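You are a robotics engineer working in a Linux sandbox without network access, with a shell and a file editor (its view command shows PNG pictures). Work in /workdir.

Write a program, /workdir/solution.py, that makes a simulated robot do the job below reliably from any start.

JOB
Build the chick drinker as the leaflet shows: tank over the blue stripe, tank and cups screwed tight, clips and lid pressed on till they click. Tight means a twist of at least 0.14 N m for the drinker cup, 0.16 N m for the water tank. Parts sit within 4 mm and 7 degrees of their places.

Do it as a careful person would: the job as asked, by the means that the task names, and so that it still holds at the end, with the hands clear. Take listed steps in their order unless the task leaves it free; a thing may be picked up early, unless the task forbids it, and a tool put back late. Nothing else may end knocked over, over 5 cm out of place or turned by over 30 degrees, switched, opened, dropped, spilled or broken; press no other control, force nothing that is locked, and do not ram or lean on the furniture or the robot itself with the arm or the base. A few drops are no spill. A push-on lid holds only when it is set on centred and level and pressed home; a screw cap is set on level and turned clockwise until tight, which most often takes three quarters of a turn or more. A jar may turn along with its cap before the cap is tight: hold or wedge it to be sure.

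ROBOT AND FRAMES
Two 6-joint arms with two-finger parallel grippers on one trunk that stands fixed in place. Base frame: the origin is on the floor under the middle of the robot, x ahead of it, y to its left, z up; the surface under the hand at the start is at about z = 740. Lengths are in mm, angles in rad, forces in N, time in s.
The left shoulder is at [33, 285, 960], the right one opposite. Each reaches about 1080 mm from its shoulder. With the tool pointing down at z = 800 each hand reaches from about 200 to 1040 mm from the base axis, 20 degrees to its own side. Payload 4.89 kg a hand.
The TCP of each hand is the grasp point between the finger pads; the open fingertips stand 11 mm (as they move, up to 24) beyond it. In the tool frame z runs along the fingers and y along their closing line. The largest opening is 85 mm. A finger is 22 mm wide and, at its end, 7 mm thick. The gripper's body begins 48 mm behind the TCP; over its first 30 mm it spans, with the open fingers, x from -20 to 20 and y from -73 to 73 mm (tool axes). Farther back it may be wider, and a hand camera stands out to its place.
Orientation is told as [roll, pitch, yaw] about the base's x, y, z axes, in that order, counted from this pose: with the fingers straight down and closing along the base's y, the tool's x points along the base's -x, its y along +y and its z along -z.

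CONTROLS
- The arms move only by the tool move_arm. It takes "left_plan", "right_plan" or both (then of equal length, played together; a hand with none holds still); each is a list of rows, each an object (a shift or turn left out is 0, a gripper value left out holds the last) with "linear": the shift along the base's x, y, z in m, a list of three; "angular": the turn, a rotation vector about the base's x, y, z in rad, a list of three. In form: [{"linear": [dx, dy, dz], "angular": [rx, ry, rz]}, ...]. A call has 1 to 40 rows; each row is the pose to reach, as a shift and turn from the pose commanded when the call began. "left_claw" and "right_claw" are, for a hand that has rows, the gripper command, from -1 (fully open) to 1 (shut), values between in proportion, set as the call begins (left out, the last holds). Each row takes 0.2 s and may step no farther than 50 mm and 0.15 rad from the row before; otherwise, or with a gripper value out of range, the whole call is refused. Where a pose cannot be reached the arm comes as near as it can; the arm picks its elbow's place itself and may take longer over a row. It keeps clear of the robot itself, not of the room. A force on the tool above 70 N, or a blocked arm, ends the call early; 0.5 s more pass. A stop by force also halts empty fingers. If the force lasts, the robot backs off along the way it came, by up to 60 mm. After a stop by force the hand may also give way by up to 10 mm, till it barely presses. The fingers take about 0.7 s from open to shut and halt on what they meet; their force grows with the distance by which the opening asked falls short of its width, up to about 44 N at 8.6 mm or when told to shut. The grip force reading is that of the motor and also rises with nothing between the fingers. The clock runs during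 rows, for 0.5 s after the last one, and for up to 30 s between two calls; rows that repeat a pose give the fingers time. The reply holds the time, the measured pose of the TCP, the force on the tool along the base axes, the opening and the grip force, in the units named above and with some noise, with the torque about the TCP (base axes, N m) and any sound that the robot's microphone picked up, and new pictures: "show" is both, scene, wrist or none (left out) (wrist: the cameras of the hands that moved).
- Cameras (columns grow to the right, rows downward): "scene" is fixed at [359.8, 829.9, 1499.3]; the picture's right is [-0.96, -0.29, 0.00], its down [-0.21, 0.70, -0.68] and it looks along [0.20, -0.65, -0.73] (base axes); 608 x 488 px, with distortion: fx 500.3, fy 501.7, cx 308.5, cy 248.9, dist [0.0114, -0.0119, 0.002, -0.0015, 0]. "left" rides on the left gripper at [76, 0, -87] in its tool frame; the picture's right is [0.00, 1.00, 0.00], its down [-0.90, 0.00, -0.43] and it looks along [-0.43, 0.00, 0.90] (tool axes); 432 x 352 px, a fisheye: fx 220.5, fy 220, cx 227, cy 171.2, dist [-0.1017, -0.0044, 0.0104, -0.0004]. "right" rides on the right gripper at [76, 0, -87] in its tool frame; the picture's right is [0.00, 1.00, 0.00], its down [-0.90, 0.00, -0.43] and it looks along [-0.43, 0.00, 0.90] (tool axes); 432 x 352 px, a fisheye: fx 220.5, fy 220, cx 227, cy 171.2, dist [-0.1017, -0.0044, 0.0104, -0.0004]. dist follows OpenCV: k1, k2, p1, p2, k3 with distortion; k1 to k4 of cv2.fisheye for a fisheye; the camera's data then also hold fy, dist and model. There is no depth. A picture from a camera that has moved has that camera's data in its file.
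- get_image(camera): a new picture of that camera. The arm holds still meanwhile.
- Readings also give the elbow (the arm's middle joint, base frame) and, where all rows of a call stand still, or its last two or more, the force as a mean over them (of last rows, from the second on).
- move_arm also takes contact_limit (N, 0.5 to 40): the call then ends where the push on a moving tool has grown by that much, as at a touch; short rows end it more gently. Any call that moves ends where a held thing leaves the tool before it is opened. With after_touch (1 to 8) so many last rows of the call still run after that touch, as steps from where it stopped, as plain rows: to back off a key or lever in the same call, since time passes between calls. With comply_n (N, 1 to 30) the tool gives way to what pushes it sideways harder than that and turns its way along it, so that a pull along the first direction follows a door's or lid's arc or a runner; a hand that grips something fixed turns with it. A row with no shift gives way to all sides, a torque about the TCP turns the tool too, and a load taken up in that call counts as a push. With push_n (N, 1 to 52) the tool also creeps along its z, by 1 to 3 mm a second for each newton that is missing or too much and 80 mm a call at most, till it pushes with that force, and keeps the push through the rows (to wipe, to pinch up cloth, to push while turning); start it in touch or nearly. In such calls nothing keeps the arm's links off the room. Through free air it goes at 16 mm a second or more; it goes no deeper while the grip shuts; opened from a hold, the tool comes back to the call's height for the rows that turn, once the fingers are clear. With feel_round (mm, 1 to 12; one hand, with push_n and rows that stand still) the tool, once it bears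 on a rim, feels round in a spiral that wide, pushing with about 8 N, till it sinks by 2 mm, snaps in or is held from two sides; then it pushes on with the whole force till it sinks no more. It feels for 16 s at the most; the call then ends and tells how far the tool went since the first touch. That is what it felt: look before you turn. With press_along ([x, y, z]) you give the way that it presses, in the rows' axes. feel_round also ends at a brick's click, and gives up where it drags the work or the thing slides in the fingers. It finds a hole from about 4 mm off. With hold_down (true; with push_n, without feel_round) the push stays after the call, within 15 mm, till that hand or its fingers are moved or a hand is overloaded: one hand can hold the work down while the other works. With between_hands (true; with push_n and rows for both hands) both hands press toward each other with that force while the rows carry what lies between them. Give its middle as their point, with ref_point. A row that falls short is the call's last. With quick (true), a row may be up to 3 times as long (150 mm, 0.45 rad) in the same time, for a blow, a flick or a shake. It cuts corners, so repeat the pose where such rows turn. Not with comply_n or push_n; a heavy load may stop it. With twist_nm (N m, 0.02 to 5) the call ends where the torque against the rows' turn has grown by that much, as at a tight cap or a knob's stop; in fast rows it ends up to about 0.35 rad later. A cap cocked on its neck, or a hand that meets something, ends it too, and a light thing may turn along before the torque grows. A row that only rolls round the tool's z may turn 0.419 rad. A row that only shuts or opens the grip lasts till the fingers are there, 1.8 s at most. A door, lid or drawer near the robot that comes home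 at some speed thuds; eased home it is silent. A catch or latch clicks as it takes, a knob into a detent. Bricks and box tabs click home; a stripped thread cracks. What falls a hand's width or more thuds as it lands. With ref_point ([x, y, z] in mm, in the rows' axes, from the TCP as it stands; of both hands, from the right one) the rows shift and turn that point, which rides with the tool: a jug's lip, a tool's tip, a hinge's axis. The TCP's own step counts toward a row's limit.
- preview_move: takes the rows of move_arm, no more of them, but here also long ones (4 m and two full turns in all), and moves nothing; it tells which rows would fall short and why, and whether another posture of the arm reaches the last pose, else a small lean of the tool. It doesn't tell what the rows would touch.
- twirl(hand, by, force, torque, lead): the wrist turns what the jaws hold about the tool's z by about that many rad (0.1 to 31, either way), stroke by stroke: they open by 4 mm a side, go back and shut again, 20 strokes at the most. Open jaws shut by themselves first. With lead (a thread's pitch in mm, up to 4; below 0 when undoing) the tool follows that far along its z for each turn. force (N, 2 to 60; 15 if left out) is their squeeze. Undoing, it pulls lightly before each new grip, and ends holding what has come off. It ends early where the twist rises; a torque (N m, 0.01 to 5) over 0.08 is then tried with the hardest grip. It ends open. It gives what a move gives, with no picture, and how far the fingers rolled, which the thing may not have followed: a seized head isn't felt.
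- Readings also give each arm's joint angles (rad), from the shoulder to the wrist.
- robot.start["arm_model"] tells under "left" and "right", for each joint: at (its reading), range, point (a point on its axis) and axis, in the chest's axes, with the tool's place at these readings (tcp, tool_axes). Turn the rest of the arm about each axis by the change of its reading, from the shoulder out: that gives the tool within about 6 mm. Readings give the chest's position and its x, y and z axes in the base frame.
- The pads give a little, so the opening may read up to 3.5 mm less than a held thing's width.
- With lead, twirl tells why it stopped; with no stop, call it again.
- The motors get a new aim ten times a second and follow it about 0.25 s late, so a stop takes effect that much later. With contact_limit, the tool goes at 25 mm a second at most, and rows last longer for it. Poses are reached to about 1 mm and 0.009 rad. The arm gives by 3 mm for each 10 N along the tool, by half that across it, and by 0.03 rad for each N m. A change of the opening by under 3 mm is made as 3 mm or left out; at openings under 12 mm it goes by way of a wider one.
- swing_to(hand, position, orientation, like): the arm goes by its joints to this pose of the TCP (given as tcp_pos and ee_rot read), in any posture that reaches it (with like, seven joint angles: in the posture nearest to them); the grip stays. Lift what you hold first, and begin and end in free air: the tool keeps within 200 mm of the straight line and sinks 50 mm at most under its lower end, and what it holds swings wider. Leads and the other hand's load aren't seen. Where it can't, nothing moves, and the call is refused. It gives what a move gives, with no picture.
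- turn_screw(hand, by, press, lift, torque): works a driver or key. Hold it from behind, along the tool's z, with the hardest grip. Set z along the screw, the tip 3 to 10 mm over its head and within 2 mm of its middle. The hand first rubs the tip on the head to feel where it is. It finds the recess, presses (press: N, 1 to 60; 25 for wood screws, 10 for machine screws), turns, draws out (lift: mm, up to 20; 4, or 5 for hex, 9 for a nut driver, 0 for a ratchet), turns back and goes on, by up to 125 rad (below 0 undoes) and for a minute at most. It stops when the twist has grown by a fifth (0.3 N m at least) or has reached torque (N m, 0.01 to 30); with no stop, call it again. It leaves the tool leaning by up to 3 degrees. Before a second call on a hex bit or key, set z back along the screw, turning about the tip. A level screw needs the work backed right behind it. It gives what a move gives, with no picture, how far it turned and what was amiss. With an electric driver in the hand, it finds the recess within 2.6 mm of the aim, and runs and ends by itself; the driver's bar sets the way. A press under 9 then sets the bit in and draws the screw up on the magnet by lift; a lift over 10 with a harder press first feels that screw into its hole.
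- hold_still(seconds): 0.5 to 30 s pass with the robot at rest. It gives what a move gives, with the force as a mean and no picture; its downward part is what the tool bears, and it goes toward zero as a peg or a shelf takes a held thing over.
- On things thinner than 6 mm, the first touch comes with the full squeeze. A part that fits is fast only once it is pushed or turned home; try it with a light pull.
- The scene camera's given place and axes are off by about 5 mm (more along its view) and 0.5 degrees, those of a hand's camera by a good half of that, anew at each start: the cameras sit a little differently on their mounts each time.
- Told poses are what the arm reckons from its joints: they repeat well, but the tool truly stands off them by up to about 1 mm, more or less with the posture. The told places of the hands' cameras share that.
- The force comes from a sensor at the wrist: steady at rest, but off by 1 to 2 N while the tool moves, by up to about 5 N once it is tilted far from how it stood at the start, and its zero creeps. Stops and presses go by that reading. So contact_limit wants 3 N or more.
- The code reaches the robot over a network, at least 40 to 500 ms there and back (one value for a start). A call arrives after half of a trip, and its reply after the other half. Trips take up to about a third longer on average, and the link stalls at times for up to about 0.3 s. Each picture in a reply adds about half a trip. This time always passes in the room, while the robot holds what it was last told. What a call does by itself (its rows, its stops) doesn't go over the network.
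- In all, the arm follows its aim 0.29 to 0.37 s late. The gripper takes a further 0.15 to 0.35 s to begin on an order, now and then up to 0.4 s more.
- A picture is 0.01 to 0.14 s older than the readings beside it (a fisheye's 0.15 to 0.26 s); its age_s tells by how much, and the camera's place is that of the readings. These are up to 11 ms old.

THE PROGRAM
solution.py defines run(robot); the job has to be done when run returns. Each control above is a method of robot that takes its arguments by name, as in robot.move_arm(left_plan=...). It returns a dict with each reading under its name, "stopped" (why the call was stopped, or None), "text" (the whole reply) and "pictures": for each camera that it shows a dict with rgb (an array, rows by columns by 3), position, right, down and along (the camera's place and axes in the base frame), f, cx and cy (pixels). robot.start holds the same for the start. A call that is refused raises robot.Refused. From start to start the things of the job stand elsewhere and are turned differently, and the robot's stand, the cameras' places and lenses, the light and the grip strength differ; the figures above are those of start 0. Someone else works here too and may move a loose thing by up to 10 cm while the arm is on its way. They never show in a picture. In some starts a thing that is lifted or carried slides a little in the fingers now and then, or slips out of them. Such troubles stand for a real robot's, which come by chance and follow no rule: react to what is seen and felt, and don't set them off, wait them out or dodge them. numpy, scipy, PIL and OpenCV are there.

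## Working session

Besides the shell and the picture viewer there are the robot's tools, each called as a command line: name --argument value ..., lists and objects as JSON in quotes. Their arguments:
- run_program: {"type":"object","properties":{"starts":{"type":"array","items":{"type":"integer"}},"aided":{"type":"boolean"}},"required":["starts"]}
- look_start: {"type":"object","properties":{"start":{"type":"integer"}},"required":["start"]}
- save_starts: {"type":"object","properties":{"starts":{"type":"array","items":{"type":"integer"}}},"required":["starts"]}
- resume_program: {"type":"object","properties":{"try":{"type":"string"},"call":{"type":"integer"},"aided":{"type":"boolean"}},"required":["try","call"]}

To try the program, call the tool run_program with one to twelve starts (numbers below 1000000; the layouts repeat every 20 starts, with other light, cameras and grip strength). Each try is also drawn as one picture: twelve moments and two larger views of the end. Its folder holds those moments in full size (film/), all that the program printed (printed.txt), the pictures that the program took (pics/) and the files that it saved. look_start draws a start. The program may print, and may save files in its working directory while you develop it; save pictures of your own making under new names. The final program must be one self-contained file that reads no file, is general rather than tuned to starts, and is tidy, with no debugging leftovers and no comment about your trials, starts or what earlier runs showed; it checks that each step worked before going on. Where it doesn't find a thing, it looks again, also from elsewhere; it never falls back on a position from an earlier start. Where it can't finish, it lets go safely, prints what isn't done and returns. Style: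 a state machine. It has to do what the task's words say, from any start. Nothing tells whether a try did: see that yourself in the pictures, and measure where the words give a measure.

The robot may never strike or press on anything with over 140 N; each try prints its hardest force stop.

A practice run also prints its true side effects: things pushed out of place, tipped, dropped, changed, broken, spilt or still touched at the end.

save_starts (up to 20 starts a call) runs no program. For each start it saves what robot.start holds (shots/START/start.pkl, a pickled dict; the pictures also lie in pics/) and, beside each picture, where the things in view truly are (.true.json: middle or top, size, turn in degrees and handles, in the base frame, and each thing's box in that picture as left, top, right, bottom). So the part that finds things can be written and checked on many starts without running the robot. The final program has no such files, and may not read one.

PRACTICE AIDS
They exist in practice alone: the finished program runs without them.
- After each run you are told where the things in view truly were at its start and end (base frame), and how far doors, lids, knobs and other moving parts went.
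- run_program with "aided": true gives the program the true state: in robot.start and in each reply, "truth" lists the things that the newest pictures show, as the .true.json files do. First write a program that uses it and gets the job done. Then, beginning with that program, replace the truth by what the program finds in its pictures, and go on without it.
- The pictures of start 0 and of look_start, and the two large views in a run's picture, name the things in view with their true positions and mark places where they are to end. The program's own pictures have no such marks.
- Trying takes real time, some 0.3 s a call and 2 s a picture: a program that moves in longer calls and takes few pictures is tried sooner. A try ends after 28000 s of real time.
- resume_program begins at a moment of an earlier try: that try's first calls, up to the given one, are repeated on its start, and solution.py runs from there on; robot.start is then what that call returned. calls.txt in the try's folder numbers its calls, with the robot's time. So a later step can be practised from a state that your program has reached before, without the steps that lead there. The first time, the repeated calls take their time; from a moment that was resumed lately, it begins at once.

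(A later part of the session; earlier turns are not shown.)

```bash
cd /workdir; wc -l src/*.py; cat build.sh; cat src/a_geometry.py
```

```text
  443 src/a_geometry.py
  597 src/b_vision.py
  491 src/c_arm.py
  522 src/d_job.py
 2053 total
#!/bin/bash
# build.sh dev|final : joins src/*.py into solution.py; final drops the #DBG lines
cd /workdir
cat src/[a-e]_*.py > tmp/dev.py
if [ "$1" = final ]; then grep -v '#DBG' tmp/dev.py > solution.py; elif [ "$1" = dev ]; then cp tmp/dev.py solution.py; fi
"""Builds the chick drinker in the order of the leaflet.

The hand cameras find the parts by colour and shape, are calibrated on them, and measure each part
and its seat by their edges just before use. A part that no arm can take straight to its seat is
first set down within better reach. The work is a state machine, see Job. Lengths are in mm.
"""
import contextlib
import enum
import functools
import itertools
import operator
import re
from dataclasses import dataclass

import cv2
import numpy as np
from scipy import ndimage
from scipy.spatial.transform import Rotation
import builtins, pickle, time  #DBG
LOG = open('log.txt', 'w')  #DBG
np.set_printoptions(precision=2, suppress=True, linewidth=200)  #DBG
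def log(*a): builtins.print(*a, file=LOG, flush=True)  #DBG

TABLE = 740.0
FULL, HALF, ROUND = 2 * np.pi, np.pi, 0.0
UP = np.array([0.0, 0.0, 1.0])
TOOL_DOWN = np.diag([-1.0, 1.0, -1.0])
norm = np.linalg.norm
first = operator.itemgetter(0)


# ------------------------------------------------------------------------------------ geometry

def turned(vector):
    """The rotation matrix of a rotation vector."""
    return Rotation.from_rotvec(vector).as_matrix()


def turn_of(matrix):
    """The rotation vector of a rotation matrix."""
    return Rotation.from_matrix(matrix).as_rotvec()


def wrapped(angle):
    return (angle + HALF) % FULL - HALF


class Frame:
    """A rigid pose: an origin, and three axes as the columns of a matrix."""

    def __init__(self, origin=(0, 0, 0), axes=np.eye(3)):
        self.origin = np.array(origin, float)
        self.axes = np.array(axes, float)

    @staticmethod
    def upright(x, y, z, yaw=0.0):
        cos, sin = np.cos(yaw), np.sin(yaw)
        return Frame((x, y, z), [[cos, -sin, 0], [sin, cos, 0], [0, 0, 1]])

    def __mul__(self, other):
        return Frame(self.outer(other.origin), self.axes @ other.axes)

    def inverse(self):
        return Frame(self.inner(np.zeros(3)), self.axes.T)

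    def outer(self, points):
        return points @ self.axes.T + self.origin

    def inner(self, points):
        return (points - self.origin) @ self.axes

    def shifted(self, by):
        return Frame(self.origin + by, self.axes)

    def nudged(self, twist):
        """This pose after a shift and a turn, both in its own axes."""
        return self * Frame(twist[:3], turned(twist[3:]))

    @property
    def yaw(self):
        return np.arctan2(-self.axes[0, 1], self.axes[1, 1])

    @property
    def tilt(self):
        """How far a thing in this pose is off upright."""
        return np.arccos(np.clip(self.axes[2, 2], -1, 1))

    @property
    def lean(self):
        """How far a tool in this pose is off pointing down."""
        return HALF - self.tilt
    def __repr__(self): return '<%.1f %.1f %.1f y%.3f t%.3f>' % (*self.origin, self.yaw, self.tilt if self.tilt < 1.7 else -self.lean)  #DBG


def tool_pose(x, y, z, yaw):
    return Frame.upright(x, y, z, yaw) * Frame(axes=TOOL_DOWN)


def spaced(low, high):
    return np.linspace(low, high, int((high - low) / 20) + 2)


def circle(count):
    """Level unit vectors, evenly spread."""
    angles = np.linspace(0, FULL, count, endpoint=False)
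    return np.c_[np.cos(angles), np.sin(angles), np.zeros(count)]


class Box:
    """A block between the given bounds; foot tells whether its lowest edges show."""

    def __init__(self, x, y, z, foot=False):
        self.low, self.high = np.sort(np.array([x, y, z], float)).T
        self.foot = foot
        points, tangents = [], []
        for axis, length in enumerate(self.high - self.low):
            count = int(min(length / 2.5, 10 + length / 12)) * (length >= 5)
            for one, other in itertools.product((self.low, self.high), repeat=2):
                line = np.empty((count, 3))
                line[:, axis] = np.linspace(self.low[axis] + 2, self.high[axis] - 2, count)
                line[:, axis - 1], line[:, axis - 2] = one[axis - 1], other[axis - 2]
                points.append(line)
                tangents.append(np.tile(np.eye(3)[axis], (count, 1)))
        self.lines = np.vstack(points), np.vstack(tangents)
        self.hull = np.array(list(itertools.product(*map(spaced, self.low, self.high))))

    def edges(self, eye):
        """Points on the edges that an eye may see, and the edges' directions there."""
        return self.lines

    def passage(self, points, ways):
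        """The fractions of their ways at which rays from points enter and leave the solid."""
        low, high = (self.low + 0.1 - points) / ways, (self.high - 0.1 - points) / ways
        return np.minimum(low, high).max(1), np.maximum(low, high).min(1)

    def flat_distance(self, points):
        """The signed distance from the solid's outline as seen from above."""
        beyond = np.maximum(self.low - points, points - self.high)[..., :2]
        return norm(np.maximum(beyond, 0), axis=-1) + np.minimum(beyond.max(-1), 0)


class Drum:
    """An upright cylinder; bore is the radius of its open mouth, foot as for Box."""

    def __init__(self, radius, z, x=0.0, y=0.0, bore=0.0, foot=False):
        self.radius, self.middle = radius, np.array([x, y], float)
        self.low = np.array([x - radius, y - radius, z[0]])
        self.high = np.array([x + radius, y + radius, z[1]])
        self.foot = foot
        self.rims = [(radius, z[0]), (radius, z[1])] + [(bore, z[1])] * (bore > 0)
        self.hull = np.vstack([radius * circle(16) + (x, y, level) for level in spaced(*z)])

    def edges(self, eye):
        points, tangents = [], []
        ring = circle(4 * int(3 + self.radius / 3))
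        for radius, z in self.rims:
            points.append(radius * ring + (*self.middle, z))
            tangents.append(np.cross(UP, ring))
        way = eye[:2] - self.middle
        heights = np.arange(self.low[2] + 2.5, self.high[2] - 2, 2 + self.high[2] / 50)
        if norm(way) > 1.5 * self.radius:
            for side in (-1, 1):
                angle = np.arctan2(way[1], way[0]) + side * np.arccos(self.radius / norm(way))
                flank = self.middle + self.radius * np.array([np.cos(angle), np.sin(angle)])
                points.append(np.c_[np.tile(flank, (len(heights), 1)), heights])
                tangents.append(np.tile(UP, (len(heights), 1)))
        return np.vstack(points), np.vstack(tangents)

    def passage(self, points, ways):
        start, way = points[:, :2] - self.middle, ways[:, :2]
        square, mixed = (way * way).sum(1), (start * way).sum(1)
        root = np.sqrt(mixed ** 2 - square * ((start * start).sum(1) - (self.radius - 0.1) ** 2))
        low = (self.low[2] + 0.1 - points[:, 2]) / ways[:, 2]
        high = (self.high[2] - 0.1 - points[:, 2]) / ways[:, 2]
        return (np.maximum((-mixed - root) / square, np.minimum(low, high)),
                np.minimum((root - mixed) / square, np.maximum(low, high)))

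    def flat_distance(self, points):
        return norm(points[..., :2] - self.middle, axis=-1) - self.radius


def solid_distance(solid, points):
    """The distance of points from a box or drum, below zero inside it."""
    flat = solid.flat_distance(points)
    upright = np.maximum(solid.low[2] - points[..., 2], points[..., 2] - solid.high[2])
    outside = np.hypot(np.maximum(flat, 0), np.maximum(upright, 0))
    return outside + np.minimum(np.maximum(flat, upright), 0)


# --------------------------------------------------------------------------------- the things

@dataclass(frozen=True)
class Mark:
    """A colour expected at height z: within the solid (band None) or in a band round it."""
    colour: str
    z: float
    solids: tuple
    band: tuple = None
    weight: float = 1.0


@dataclass(frozen=True)
class Grip:
    """The jaws' gap, the fingertips' height over the foot, and the place and turn on the part."""
    width: float
    tips: float
    along: float = 0.0
    turn: float = 0.0


@dataclass(frozen=True, eq=False)
class Kind:
    """A sort of thing, about the middle of its foot.

    It looks the same after a turn by period, which is 0 if it is round. The first mark has its
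    main colour, the first grip is the one to assemble it with, and badges are coloured points
    that tell its ends apart. A square one also looks the same when rolled on to its next side.
    """
    name: str
    count: int
    period: float
    solids: tuple
    marks: tuple
    grips: tuple = ()
    badges: tuple = ()
    square: bool = False

    def bounds(self):
        low = np.min([solid.low for solid in self.solids], 0)
        return Box(*np.c_[low, np.max([solid.high for solid in self.solids], 0)])

    def hull(self):
        """Points all over its surface."""
        return np.vstack([solid.hull for solid in self.solids])

    def middle(self):
        return (self.bounds.low + self.bounds.high) / 2

    @property
    def colour(self):
        return self.marks[0].colour

    @property
    def turns(self):
        """The turns about its upright after which it looks the same."""
        return np.arange(0, FULL - 0.01, self.period or FULL / 24)

    @property
    def radius(self):
        return norm(self.bounds.high[:2]) if self.period else self.bounds.high[0]


def on_table(colour, *slices):
    """Marks for solids of one colour, sliced at given heights, with bare table round them."""
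    marks = [Mark(colour, z, solids) for z, *solids in slices]
    return (*marks, *(Mark('table', z, solids, (4, 13), 1 / len(slices)) for z, *solids in slices))


def both(size):
    return -size, size


SADDLES, BLUE_STUD, BRASS_STUDS = (-80, 80), -122, (-40, 40, 120)


def define_kinds():
    """The kinds of things, in the order in which they are looked for."""
    base, stripe = Box(both(150), both(50), (0, 40)), Box((-140, -104), both(40), (39, 40.2))
    saddles = []
    for x in SADDLES:
        span = (x - 7, x + 7)
        saddles += [Box(span, both(36.5), (39, 42)), Box(span, both(11.5), (39, 56))]
        for side in (-1, 1):
            saddles += [Box(span, (11.5 * side, 18 * side), (40, 78)),
                        Drum(3.9, (41, 44), x, 28 * side)]
    yield Kind('stand', 1, FULL, (base, stripe, *saddles),
               (Mark('light', 40, [Box((-60, 60), both(45), (0, 40))]), Mark('blue', 40, [stripe]),
                Mark('table', 30, [base], (4, 16), 0.7)),
               badges=[('blue', (-122, y, 40.5)) for y in (-33, 33)])

    marks = [Mark('paper', 0, [Box((2, 40), both(210), (0, 1))]),
             Mark('table', 0, [Box((-18, -2), both(210), (0, 1))])]
    for side in (-1, 1):
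        marks += [Mark('paper', 0, [Box((2, 25), (185 * side, 210 * side), (0, 1))], None, 0.6),
                  Mark('table', 0, [Box((-5, 15), (213 * side, 240 * side), (0, 1))], None, 0.6)]
    slope = [Box((z / 2, 205), both(218), (z, z + 27)) for z in range(0, 270, 27)]
    yield Kind('leaflet', 1, FULL, slope, marks)

    brim, bowl = Drum(25.1, (26, 38), bore=22.7), Drum(24.2, (13, 27), foot=True)
    yield Kind('cup', 3, ROUND, (brim, bowl, Drum(11, (0, 14))),
               on_table('red', (16, bowl), (36, brim)), [Grip(50, 20)])

    disc, stem = Drum(15, (0, 12.5)), Drum(6.3, (12, 42))
    yield Kind('float', 3, ROUND, (disc, stem), on_table('yellow', (7, disc)),
               [Grip(12.7, 26.5), Grip(30, 4)])

    collar, basket = Drum(27, (24, 40), bore=23.5), Drum(23, (0, 25))
    yield Kind('strainer', 1, ROUND, (collar, basket),
               on_table('green', (8, basket), (38, collar)), [Grip(54, 26.5)])

    cover, knob = Drum(27, (6, 10)), Drum(9, (9, 28))
    yield Kind('lid', 1, ROUND, (cover, knob, Drum(22, (0, 7))), on_table('blue', (8, cover)),
               [Grip(18, 14.5), Grip(54, 3)])

    tube = Box(both(160), both(11), (0, 22))
    studs = [Drum(5.2, (22, 26.5), x, foot=True) for x in BRASS_STUDS]
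    studs.append(Drum(5.9, (22, 30), BLUE_STUD, foot=True))
    ribs = [Box((66.5 * end, 72.5 * end), (10 * side, 14 * side), (0, 22))
            for end in (-1, 1) for side in (-1, 1)]
    yield Kind('pipe', 1, FULL, (tube, *studs, *ribs), on_table('light', (20, tube)),
               [Grip(22, 7)], [('blue', (BLUE_STUD, 0, 30.5))])

    barrel = Drum(27, (14, 140), bore=24)
    yield Kind('tank', 1, ROUND, (barrel, Drum(14, (0, 15))),
               (*on_table('pale', (25, barrel)), Mark('pale', 135, [barrel])),
               [Grip(54, 112)])

    bridge = Box(both(7), both(22.5), (15, 19), foot=True)
    legs = [Box(both(7), (18.5 * side, 22.5 * side), (0, 19)) for side in (-1, 1)]
    yield Kind('clip', 2, HALF, (bridge, *legs), on_table('black', (16, bridge)),
               [Grip(45, 5), Grip(14, 5, turn=HALF / 2)])

    head, spigot = Box((-2, 18), both(12), (0, 24)), Box((-18, -1), both(7.8), (4.2, 19.8), True)
    yield Kind('plug', 2, FULL, (head, spigot), on_table('grey', (14, head, spigot)),
               [Grip(24, 5, along=10), Grip(36, 4, turn=HALF / 2)], square=True)


KINDS = {kind.name: kind for kind in define_kinds()}


class Thing:
    """One thing and where it is: on the table, or borne by a host (a thing or an arm)."""

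    def __init__(self, kind, pose):
        self.kind, self.host, self.offset = kind, None, pose

    @property
    def pose(self):
        return self.host.pose * self.offset if self.host else self.offset

    @pose.setter
    def pose(self, pose):
        self.offset = self.host.pose.inverse() * pose if self.host else pose

    @property
    def middle(self):
        return self.pose.outer(self.kind.middle)

    @property
    def stands(self):
        """Whether it is upright on the table."""
        return self.pose.tilt < 0.01 and abs(self.pose.origin[2] - TABLE) < 0.1

    @property
    def lowest(self):
        return self.pose.outer(self.kind.hull)[:, 2].min()

    def straighten(self):
        """Takes the plainest of the poses that look alike: upright on the table if nearly so."""
        kind, pose = self.kind, self.pose
        if kind.square:
            rolls = [Frame(kind.middle, turned([angle, 0, 0])) for angle in np.arange(4) * HALF / 2]
            pose = min((pose * roll * Frame(-kind.middle) for roll in rolls), key=lambda pose: pose.tilt)
        if not kind.period:
            pose = pose * Frame.upright(0, 0, 0, np.arctan2(pose.axes[2, 1], pose.axes[2, 0]))
        if pose.tilt < 0.2 and pose.outer(kind.bounds.hull * (1, 1, 0))[:, 2].max() < TABLE + 10:
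            pose = Frame.upright(*pose.outer(kind.middle)[:2], TABLE, pose.yaw)
        self.pose = pose

    def attach(self, host, pose=None):
        pose = pose or self.pose
        self.host = host
        self.pose = pose

    @contextlib.contextmanager
    def imagined(self, pose):
        """Puts the thing at this pose for the time of a with block."""
        state = self.host, self.offset
        self.host, self.offset = None, pose
        try:
            yield
        finally:
            self.host, self.offset = state

    def rests_on(self, other):
        return self is other or isinstance(self.host, Thing) and self.host.rests_on(other)

    def distance(self, points):
        """The distance of each point from the thing; rough where all of them are far off."""
        points = self.pose.inner(points)
        rough = solid_distance(self.kind.bounds, points)
        if rough.min() > 110:
            return rough
        return np.min([solid_distance(solid, points) for solid in self.kind.solids], 0)

    def depth(self, eye, points):
        """After what fraction of the way to each point a ray from the eye meets the thing."""
        pose = self.pose
        eye = pose.inner(eye)[None]
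        ways = pose.inner(points) - eye

        def meeting(solid):
            with np.errstate(all='ignore'):
                enter, leave = solid.passage(eye, ways)
            return np.where(leave > np.maximum(enter, 0), enter, np.inf)

        rough = meeting(self.kind.bounds)
        if np.isinf(rough).all():
            return rough
        return np.min([meeting(solid) for solid in self.kind.solids], 0)
    def __repr__(self): return self.kind.name + repr(self.pose)  #DBG


def fingertip(width):
    """How far the fingertips stand beyond the TCP at this opening."""
    return float(np.interp(width, (21, 42, 64, 85), (23.6, 21.6, 17.5, 11)))


@functools.lru_cache(64)
def finger_balls(width):
    """Balls (x, y, z, radius) in the tool frame that cover the fingers and the palm."""
    gap, tip = width / 2, fingertip(width)
    joint, knuckle = (gap + 26, tip - 47), (51 + 0.17 * width, -67 - 0.15 * width)
    finger = [(x, gap + 3.5, tip - 4.5, 5) for x in (-7, 0, 7)]
    finger += [(x, gap + 5.5, tip - back, 6.5) for x in (-6, 6) for back in (13, 22, 31)]
    links = [(gap + 8, tip - 45), (gap + 17, tip - 47), *np.linspace(joint, knuckle, 4)]
    finger += [(x, *place, 9.5) for x in (-7, 7) for place in links]
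    finger.append((0, gap / 2 + 10, tip / 2 - 66, 21))
    finger = np.array(finger)
    return np.vstack([finger, finger * (1, -1, 1, 1), (0, 0, -90, 41)])


def finger_floor(tool, width):
    """The height of the fingers' lowest point."""
    balls = finger_balls(round(width))
    return (tool.outer(balls[:, :3])[:, 2] - balls[:, 3]).min()


BODY_BALLS = np.array([(0, 0, -125, 43), (0, 0, -165, 43), (0, 0, -205, 43), (0, 0, -242, 62),
                       (78, 0, -100, 28), (55, 0, -128, 24), (-42, 0, -150, 30)], float)
```

```bash
cd /workdir; cat src/c_arm.py
```

```text
# ------------------------------------------------------------------------------------ the arms

class Trouble(Exception):
    """A step did not go as it should."""


class Arm:
    """One arm with its gripper and camera. Every move is reckoned from the measured pose."""
    OPEN = 85.3
    REACH = 811  # from the shoulder to the first wrist joint, a little short of stretched out
    CAMERA = np.array([76.35, 0, -86.7])  # its place in the tool frame

    def __init__(self, robot, side, sounds):
        self.robot, self.side, self.sounds = robot, side, sounds
        self.sign = 1 if side == 'left' else -1
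        self.shoulder = np.add(robot.start['chest position'], (60, 420 * self.sign, 0))
        self.camera = Camera()
        self.load, self.load_width = None, 0.0
        self.last_held = None  # the last place where the load was surely held
        self.bias = np.zeros(3)  # how the camera's told place differs from the tool's, hereabouts
        self.read(robot.start)

    def read(self, reply):
        axes = Rotation.from_euler('xyz', reply[f'{self.side}_ee_rot']).as_matrix() @ TOOL_DOWN
        self.pose = Frame(reply[f'{self.side}_tcp_pos'] + self.bias, axes)
        self.width = reply[f'{self.side}_gripper_width']
        self.force = np.array(reply[f'{self.side}_wrist_force'])

    def call(self, control, **arguments):
        try:
            reply = getattr(self.robot, control)(**arguments)
        except self.robot.Refused as refusal:
            raise Trouble(f'{control} was refused: {refusal}') from refusal
        self.read(reply)
        for heard in re.findall(r'^heard: (.*)$', reply['text'], re.MULTILINE):
            self.sounds += re.findall(r'snap|click|pop|thud|crack', heard)
        extra = [l[:160] for l in reply['text'].split('\n') if not l.startswith(('left_', 'right_', 'chest', 'clock', 'left joints', 'right joints', 'stopped in row', 'stops so far', 'truth'))]  #DBG
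        Arm.calls = getattr(Arm, 'calls', 0) + 1  #DBG
        log('    #%d %.0fs %s' % (Arm.calls, reply['clock'], self.side[0]), self.pose, 'w%.1f' % self.width, 'F', self.force, 'T', np.array(reply[self.side + '_wrist_torque']), {k: v for k, v in arguments.items() if 'plan' not in k and 'claw' not in k and k != 'hand'} or '', (reply["stopped"] or "")[:130], *extra)  #DBG
        return reply

    def heading(self, tool):
        """The direction in which the arm points when the tool has this pose."""
        x, y, _ = tool.outer(-242.2 * UP) - self.shoulder
        return np.arctan2(y, x) + self.sign * np.arcsin(min(1.0, 134 / np.hypot(x, y)))

    def roll(self, tool):
        """The last joint's angle, near enough."""
        aside = Frame.upright(0, 0, 0, self.heading(tool)).axes[:, 1] @ tool.axes
        return np.arctan2(-aside[0], aside[1])

    def limb(self, tool):
        """How much reach is to spare at this pose, and balls that cover wrist and forearm."""
        ahead, aside, _ = Frame.upright(0, 0, 0, self.heading(tool)).axes.T
        axis = np.cross(tool.axes[:, 2], aside)
        wrist = tool.outer(-242.2 * UP) - 100 * axis / norm(axis)
        end = wrist + 127 * self.sign * aside
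        out, up = (end - self.shoulder) @ ahead, (end - self.shoulder) @ UP
        length = np.hypot(out, up)
        cosine = (length ** 2 + 425 ** 2 - 392 ** 2) / (2 * 425 * length)
        rise = np.arctan2(up, out) + np.arccos(np.clip(cosine, -1, 1))
        elbow = self.shoulder + 425 * (np.cos(rise) * ahead + np.sin(rise) * UP)
        balls = np.c_[[wrist, (wrist + end) / 2, *np.linspace(end, elbow, 7)], [62, 48, 62] + [52] * 6]
        angles = 2.95 - abs(self.roll(tool)), norm(axis) - 0.55
        return min(self.REACH - length, out - 150, 200 * min(angles)), balls

    def sweep(self, start, goal, step):
        """Poses from start to goal, that keep the last joint within its range."""
        ends = []
        for tool in (start, goal):
            yaw = self.heading(tool) + self.roll(tool)
            lean = turn_of(tool_pose(0, 0, 0, yaw).axes.T @ tool.axes)
            ends.append(np.array([*tool.origin, yaw, *lean]))
        change = ends[1] - ends[0]
        count = int(max(norm(change[:3]) / step, norm(change[3:]) / 0.135)) + 1
        return [tool_pose(*state[:4]) * Frame(axes=turned(state[4:]))
                for state in np.linspace(*ends, count + 1)[1:]]

    def play(self, start, poses, width=None, **options):
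        rows = [{'linear': list((pose.origin - start.origin) / 1000),
                 'angular': list(turn_of(pose.axes @ start.axes.T))} for pose in poses]
        if width is not None:
            options[f'{self.side}_claw'] = float(np.clip(1 - 2 * width / self.OPEN, -1, 1))
        return self.call('move_arm', **{f'{self.side}_plan': rows}, **options)

    def move(self, goal, step=45, rest=0, width=None):
        """Goes to the goal through free air, by steps of this length; gently with a load."""
        start = self.pose
        poses = self.sweep(start, goal, min(step, 24) if self.load else step)
        parts = -(-len(poses) // 21)
        for part in np.array_split(np.array(poses), parts):
            resting = [goal] * rest * (part[-1] is poses[-1])
            reply = self.play(start, [*part, *resting], width)
            start = part[-1]
            self.check_load()
            if reply['stopped']:
                raise Trouble(f'the {self.side} arm was stopped: {reply["stopped"]}')
        if norm(self.pose.origin - goal.origin) > 20:
            raise Trouble(f'the {self.side} arm fell short')

    def settle(self, goal, width=None):
        """Goes to the goal and takes out what error is left."""
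        self.move(goal, 25, 1, width)
        if norm(self.pose.origin - goal.origin) > 0.3:
            self.move(goal, 25, 1)

    def feel(self, shift, limit, step=2.5):
        """Shifts the tool slowly till it meets this force; tells whether it did."""
        count = min(38, int(norm(shift) / step) + 1)
        poses = [self.pose.shifted(shift * share) for share in np.linspace(0, 1, count + 1)[1:]]
        touched = self.play(self.pose, poses, contact_limit=limit)['stopped']
        self.check_load()
        return bool(touched)

    def feel_round(self, way):
        """Pushes the load along the way and rubs it round; tells whether it found a hold."""
        reply = self.play(self.pose, [self.pose] * 2, push_n=8, feel_round=3, press_along=way.tolist())
        self.check_load()
        return bool(re.search('sank|snapped|two sides', reply['stopped'] or ''))

    def nudge(self, shift):
        """Shifts the tool's aim a little, whatever it presses on."""
        self.play(self.pose, [self.pose.shifted(shift)] * 2)

    def twirl(self, angle, torque, pitch):
        """Screws the load on or off; gives the angle rolled and whether it ended tight."""
        reply = self.call('twirl', hand=self.side, by=angle, force=20, torque=torque,
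                          lead=np.copysign(pitch, angle))
        rolled = re.search(r'fingers rolled: (-?[\d.]+)', reply['text'])
        return abs(float(rolled[1])) if rolled else 0.0, 'torque' in (reply['stopped'] or '')

    def set_jaws(self, width):
        self.play(self.pose, [self.pose], width)

    @property
    def dropped(self):
        return bool(self.load) and self.width < self.load_width - 6

    def check_load(self):
        if self.dropped:
            raise Trouble(f'the {self.load.kind.name} has left the fingers')
        self.last_held = self.pose.origin

    def look(self):
        """Takes a picture, and brings the tool's pose into agreement with the camera's."""
        reply = self.robot.get_image(camera=self.side)
        picture = reply['pictures'][self.side]
        change = picture['position'] - self.pose.outer(self.CAMERA)
        self.bias, self.pose = self.bias + change, self.pose.shifted(change)
        view = View(self.camera, picture, self.pose, self.width)
        Arm.calls = getattr(Arm, 'calls', 0) + 1; Arm.truth = reply.get('truth') or []  #DBG
        log('    #%d picture' % Arm.calls, self.bias)  #DBG
        return view


# ------------------------------------------------------------------------------------ planning

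@dataclass(eq=False)
class Seat:
    """Where a part belongs on its host, and how it is brought home.

    It slides home over the last depth mm, and first comes to rest proud mm short of its place.
    """
    part: str
    host: object  # the stand, or the seat of the part that bears this one
    offset: Frame
    depth: float
    proud: float = 0.0
    snap: float = 0.0  # the greatest force with which it may be pressed till it clicks
    pitch: float = 0.0  # that of its thread
    way: tuple = (0, 0, -1)
    poke: Grip = None  # where shut fingers can push it home again
    thing: Thing = None
    tries: int = 0

    @property
    def bearer(self):
        return self.host.thing if isinstance(self.host, Seat) else self.host

    @property
    def pose(self):
        return (self.bearer or self.host).pose * self.offset

    def takes(self, part):
        """Whether the seat is free and a part that was found astray lies in it after all."""
        if self.thing or self.pitch or not self.bearer or part.kind.name != self.part:
            return False
        errors = [self.pose.inverse() * part.pose * Frame.upright(0, 0, 0, turn) for turn in part.kind.turns]
        return any(norm(error.origin) < 4 and norm(turn_of(error.axes)) < 0.2 for error in errors)


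def leaflet_steps(stand):
    """The seats in the order of the leaflet."""
    at = Frame.upright
    pipe = Seat('pipe', stand, at(0, 0, 56), 22)
    clips = [Seat('clip', stand, at(x, 0, 64), 15, 1.1, snap=38, poke=Grip(0, 19)) for x in SADDLES]
    plugs = [Seat('plug', pipe, at(x, 0, -1, yaw), 16, way=(-1, 0, 0), poke=Grip(0, 5, along=29.5))
             for x, yaw in ((162, 0), (-162, HALF))]
    cups = [Seat('cup', pipe, at(x, 0, 22), 7, 4.4, pitch=1.5) for x in BRASS_STUDS[::-1]]
    floats = [Seat('float', cup, at(0, 0, 16), 22) for cup in cups]
    tank = Seat('tank', pipe, at(BLUE_STUD, 0, 22), 9, 5, pitch=1.5)
    strainer = Seat('strainer', tank, at(0, 0, 116), 24)
    lid = Seat('lid', strainer, at(0, 0, 33), 8, 1, snap=26, poke=Grip(0, 28))
    return [pipe, *clips, *plugs, *cups, *floats, tank, strainer, lid]


@dataclass
class Pick:
    """A way to take a thing: by which arm and grip, at which pose of the tool."""
    score: float
    arm: Arm
    thing: Thing
    grip: Grip
    tool: Frame
    lookout: Frame
    spot: Frame = None  # where to set it down, if it cannot go straight to its seat

    @property
    def hold(self):
        """The thing's pose in the tool frame."""
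        return self.tool.inverse() * self.thing.pose


@dataclass
class Landing:
    """A way to put a held thing down: its turn at the place, and where to look from before."""
    score: float
    turn: Frame
    lookout: Frame


def best_of(options):
    return max(options, key=lambda option: option.score, default=None)


class Planner:
    """Chooses grasps, places and routes that are within reach and clear of the things."""
    SPREAD = 14  # how much wider than a part the jaws stand when they take or leave it
    RISE = 68  # how far over a part the hand looks at it
    LEANS = (0.0, 0.12, 0.25, 0.38, 0.5, 0.62, 0.74)

    def __init__(self, world, arms):
        self.world, self.arms = world, arms
        self.blocked = []  # spots on which a part could not be set down

    def clearance(self, arm, tools, width, skip=(), load=None, extra=()):
        """The least gap between arm and things over these poses; -inf if one is impossible."""
        limbs = [arm.limb(tool) for tool in tools]
        if min(spare for spare, _ in limbs) < 0:
            return -np.inf
        hand = np.vstack([finger_balls(round(width)), BODY_BALLS])
        if load:
            kind, hold = load
            hand = np.vstack([hand, np.c_[hold.outer(kind.hull), np.zeros(len(kind.hull))]])
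        balls = np.vstack([np.c_[tool.outer(hand[:, :3]), hand[:, 3]] for tool in tools]
                          + [balls for _, balls in limbs])
        if (balls[:, 2] - 1.13 * balls[:, 3])[balls[:, 3] > 0].min() < TABLE + 1:
            return -np.inf
        return min(((thing.distance(balls[:, :3]) - balls[:, 3]).min()
                    for thing in (*self.world.things, *extra)
                    if thing not in skip and not isinstance(thing.host, Arm)), default=1000)

    @staticmethod
    def effort(arm, tool):
        """What counts against a pose: a long turn to it, and an arm or wrist near its limit."""
        return (3 * abs(arm.roll(tool) - arm.roll(arm.pose)) + 8 * max(0, abs(arm.roll(tool)) - 2)
                + 0.15 * max(0, 40 - arm.limb(tool)[0]))

    @staticmethod
    def gripping(grip, turn, pitch, rise):
        """The tool's pose on a part, the middle of the pads this far over the grip's tips."""
        axes = turned(UP * (grip.turn + turn)) @ turned([0, pitch, 0]) @ TOOL_DOWN
        return Frame((grip.along, 0, grip.tips + rise), axes) * Frame(UP * (7 - fingertip(grip.width)))

    def holds(self, kind, grip, lean):
        """The poses that a standing part can have in the tool frame, by this grip and lean."""
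        for turn, pitch in itertools.product((0, HALF) if kind.period else (0,), {lean, -lean}):
            yield self.gripping(grip, turn, pitch, 7 * np.cos(lean) + 11 * np.sin(lean)).inverse()

    def pick(self, arm, thing, grip, tool, least):
        """The pick with the tool at this pose; None unless it leaves more than the least gap."""
        path = [tool * Frame(-UP * back) for back in (0, 20, 45, self.RISE)]
        gap = self.clearance(arm, path, grip.width + self.SPREAD, [thing])
        score = min(gap, 22) - self.effort(arm, tool) - 30 * tool.lean
        return Pick(score, arm, thing, grip, tool, path[-1]) if gap > least else None

    def picks(self, arm, thing, grip, hold, least):
        """The ways to take a standing thing with this hold."""
        tools = [thing.pose * Frame.upright(0, 0, 0, turn) * hold.inverse()
                 for turn in ((0,) if thing.kind.period else thing.kind.turns)]
        return [pick for tool in tools if (pick := self.pick(arm, thing, grip, tool, least))]

    def righting_picks(self, thing, grip):
        """The ways to take a toppled thing, the better the more upright they can put it down."""
        turns = (0, HALF) if thing.kind.period else thing.kind.turns
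        for turn, pitch in itertools.product(turns, np.linspace(-HALF, HALF, 48, endpoint=False)):
            tool = thing.pose * self.gripping(grip, turn, pitch, 7)
            if tool.lean > 1.15 or abs(tool.axes[2, 1]) > 0.4:
                continue
            back = max(0, thing.lowest + 3 - finger_floor(tool, grip.width)) / np.cos(tool.lean)
            tool = tool * Frame(-UP * back)
            hands = [finger_balls(round(grip.width + more)) + (0, 0, -rise, 0)
                     for more, rise in ((6, 0), (self.SPREAD, 12), (self.SPREAD, 24))]
            hands = np.vstack(hands)
            if back > 10 or (thing.distance(tool.outer(hands[:, :3])) < hands[:, 3]).any():
                continue
            for pick in filter(None, (self.pick(arm, thing, grip, tool, 1) for arm in self.arms)):
                posture = self.posture(thing.kind, pick.hold, grip.width)
                leans = np.array([tool.lean, (posture * pick.hold.inverse()).lean])
                pick.score += (30 * tool.lean - 10 * leans @ leans - 25 * posture.tilt - back / 2
                               - 30 * abs(tool.axes[2, 1]))
                yield pick

    @staticmethod
    def posture(kind, hold, width):
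        """How a part so held is put on a table at the origin: standing, if the hand can lean so."""
        tool = hold.inverse()
        pitch = np.arctan2(tool.axes[2, 0], -tool.axes[2, 2])  # above 0 with the camera on top
        tilt = pitch - np.clip(pitch, -0.7, 1.15)
        if abs(tilt) > min(0.5, 13 / kind.bounds.high[2]):
            tilt = np.copysign(max(abs(tilt), HALF / 2), tilt)
        pose = Frame(axes=turned(-tilt * tool.axes[:, 1]))
        floor = min(pose.outer(kind.hull)[:, 2].min(), finger_floor(pose * tool, width) - 2.4)
        return pose.shifted(-UP * floor)

    def landing(self, arm, thing, hold, width, seat):
        """The best way to bring a part, so held, to its seat; None if there is none."""
        kind, options = thing.kind, []
        for angle in kind.turns:
            turn = Frame.upright(0, 0, 0, angle)
            place = seat.pose * turn
            tool = place * hold.inverse()
            entry = tool.shifted(-place.axes @ seat.way * (seat.depth + 5))
            gap = self.clearance(arm, [tool, entry], width + self.SPREAD, [thing, seat.bearer])
            for rise, ahead in itertools.product((62, 42), (40, 20, 0)) if gap > 2 else ():
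                above = entry.shifted(UP * (tool.origin[2] + rise - entry.origin[2]))
                lookout = above.shifted(-ahead * tool.axes[:, 0] * (1, 1, 0))
                if self.clearance(arm, [above, lookout], width, [thing], (kind, hold)) > 8:
                    across = abs(tool.axes[:, 1] @ seat.pose.axes[:, 0]) * (not kind.period)
                    score = min(gap, 22) - self.effort(arm, tool) + (rise + ahead) / 5 + 6 * across
                    options.append(Landing(score, turn, lookout))
                    break
        return best_of(options)

    def deliveries(self, thing, seat, grip=None):
        """Triples of arm, hold and landing by which the part can be brought to its seat.

        A threaded part must be held upright; others lean far only where nothing else reaches.
        """
        grip, found = grip or thing.kind.grips[0], []
        for lean in self.LEANS[:1] if seat.pitch else self.LEANS[:5]:
            if not found or lean < 0.2:
                found += [(arm, hold, landing)
                          for arm in self.arms for hold in self.holds(thing.kind, grip, lean)
                          if (landing := self.landing(arm, thing, hold, grip.width, seat))]
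        return found

    def direct(self, thing, deliveries, least=4):
        """The best pick from which the same arm can bring the thing to its seat."""
        options = []
        for arm, hold, landing in sorted(deliveries * thing.stands, key=lambda way: way[1].lean):
            if options and hold.lean > options[0].tool.lean + 0.01:
                break
            for pick in self.picks(arm, thing, thing.kind.grips[0], hold, least):
                pick.score += landing.score / 2
                options.append(pick)
        return best_of(options)

    def any_picks(self, thing):
        """The ways to take a thing by any grip, leaning no more than it needs."""
        if not thing.stands:
            return [pick for grip in thing.kind.grips for pick in self.righting_picks(thing, grip)]
        options = []
        for lean in self.LEANS:
            for arm, grip in itertools.product(self.arms, thing.kind.grips):
                for hold in self.holds(thing.kind, grip, lean):
                    options += self.picks(arm, thing, grip, hold, 1)
            if options and best_of(options).score > 10 - 30 * lean:
                break
        return options

    def relay(self, thing, deliveries):
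        """The best pick of any sort, with a spot from which the thing can go on to its seat."""
        options = sorted(self.any_picks(thing) if deliveries else [], key=lambda pick: -pick.score)
        for rank, pick in enumerate(options):
            if sum(better.arm is pick.arm for better in options[:rank]) < 2:
                pick.spot = self.spot(pick.arm, thing, pick.hold, pick.grip.width, deliveries)
                if pick.spot:
                    return pick
        return None

    def free_places(self, thing, arms):
        """Bare places on the table with room for the thing; near ones, in the arms' reach, first."""
        kind = thing.kind
        places = np.array(list(itertools.product(range(380, 900, 30), range(-360, 620, 30), [TABLE])))
        gaps = [other.distance(places + 10 * UP) for other in self.world.things if other is not thing]
        gaps += [norm(places - spot.origin, axis=1) for spot in self.blocked]
        places = places[np.min(gaps, 0) > 40 + min(kind.radius, 30) + 0.45 * kind.bounds.high[2]]
        reach = [np.min([norm((places - arm.shoulder)[:, :2], axis=1) for arm in choice], 0)
                 for choice in arms]
        cost = norm(places - thing.pose.origin, axis=1) + 4 * np.maximum(np.max(reach, 0) - 780, 0)
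        return (place for place in places[np.argsort(cost)[:150]]
                if self.world.is_bare(place, kind.radius + 30))

    def spot(self, arm, thing, hold, width, deliveries):
        """A pose on the table for the held thing, from which it can go on to its seat."""
        kind, posture = thing.kind, self.posture(thing.kind, hold, width)
        deliveries = [way for way in deliveries if way[1].lean < 0.01] or deliveries
        for place in self.free_places(thing, [[arm], [way[0] for way in deliveries] or [arm]]):
            poses = [Frame.upright(*place, yaw) for yaw in np.arange(0, FULL, FULL / 12)]
            tools = {pose: pose * posture * hold.inverse() for pose in poses}
            for pose, tool in sorted(tools.items(), key=lambda item: self.effort(arm, item[1])):
                path = [tool.shifted(way * rise) for way in (UP, -tool.axes[:, 2])
                        for rise in (0, 30, self.RISE)]
                if self.clearance(arm, path, width + self.SPREAD, [thing], (kind, hold)) > 20:
                    with thing.imagined(pose):
                        if not deliveries or self.direct(thing, deliveries, 15):
                            return pose * posture
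                    if not kind.period:
                        break
        return None

    def vantages(self, arm, place, rise, count=3):
        """Poses, at least rise over a place, from which the camera sees it from several sides."""
        heading, options = arm.heading(tool_pose(*place, 0)), []
        samples = place + 15 * circle(6)
        for roll in np.linspace(-2.6, 2.6, 11):
            tool = tool_pose(*place, heading + roll) * Frame((55, 0, 0))
            poses = (self.raised(arm, tool, place[2] + rise + more) for more in range(0, 240, 40))
            for pose in poses:
                if self.clearance(arm, [pose], Arm.OPEN) > 30:
                    eye = pose.outer(Arm.CAMERA)
                    depths = [thing.depth(eye, samples) for thing in self.world.things]
                    merit = np.mean(np.min(depths, 0) > 0.93) - norm(eye - place) / 400
                    options.append((merit, (eye - place) / norm(eye - place), pose))
                    break

        def worth(choice):
            spread = min(norm(one[1] - other[1]) for one in choice for other in choice
                         if one is not other)
            return sum(map(first, choice)) + 2 * spread

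        choice = max(itertools.combinations(options, count), key=worth, default=options)
        poses = [pose for _, _, pose in choice]
        return poses if arm.roll(arm.pose) < 0 else poses[::-1]

    def escape(self, arm):
        """The sideways shift after which the load can rise without catching on an overhang."""
        def merit(shift):
            path = [arm.pose.shifted(shift) * Frame(-UP * back) for back in range(4, self.RISE, 8)]
            gap = self.clearance(arm, path, arm.width, load=(arm.load.kind, arm.load.offset))
            return min(gap, 8) - norm(shift) / 10

        return max([np.zeros(3), *circle(8) * 12, *circle(8) * 24], key=merit)

    def route(self, arm, goal, width):
        """Poses by which the arm gets to the goal: up, across and down, as low as is clear."""
        load = arm.load and (arm.load.kind, arm.load.offset)
        ends = [self.clearance(arm, [tool], width, load=load) for tool in (arm.pose, goal)]
        least = min([30] + [gap - 3 for gap in ends if np.isfinite(gap)])
        # The tank is the one loose thing that is tall enough to be moved into the way.
        leeway = Kind('leeway', 0, ROUND, (Drum(115, (0, 130)),), ())
        extra = [Thing(leeway, tank.pose) for tank in self.world.all('tank') if not tank.host]
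        routes = []
        for height in np.arange(max(arm.pose.origin[2], goal.origin[2]), 1260, 30):
            corners = [self.raised(arm, tool, height) for tool in (arm.pose, goal)]
            cruise = arm.sweep(*corners, 30)
            climbs = [*arm.sweep(arm.pose, corners[0], 30), *arm.sweep(corners[1], goal, 30)[:-1]]
            gap = min(self.clearance(arm, climbs, width, load=load),
                      self.clearance(arm, cruise, width, load=load, extra=extra))
            routes.append((min(gap, least), corners))
            if gap >= least:
                break
        gap, corners = max(routes, key=first)
        if gap < min(least, 5):
            raise Trouble(f'the {arm.side} arm has no clear way')
        return [corner for corner, end in zip(corners, (arm.pose, goal))
                if norm(corner.origin - end.origin) > 3] + [goal]

    @staticmethod
    def raised(arm, tool, height):
        """The tool at this height, drawn in as far as its reach needs."""
        tool = tool.shifted(UP * (height - tool.origin[2]))
        inward = (arm.shoulder - tool.origin) * (1, 1, 0)
        for _ in range(40):
            if arm.limb(tool)[0] >= 1 or norm(inward) < 600:
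                break
            tool = tool.shifted(8 * inward / norm(inward))
        return tool
```

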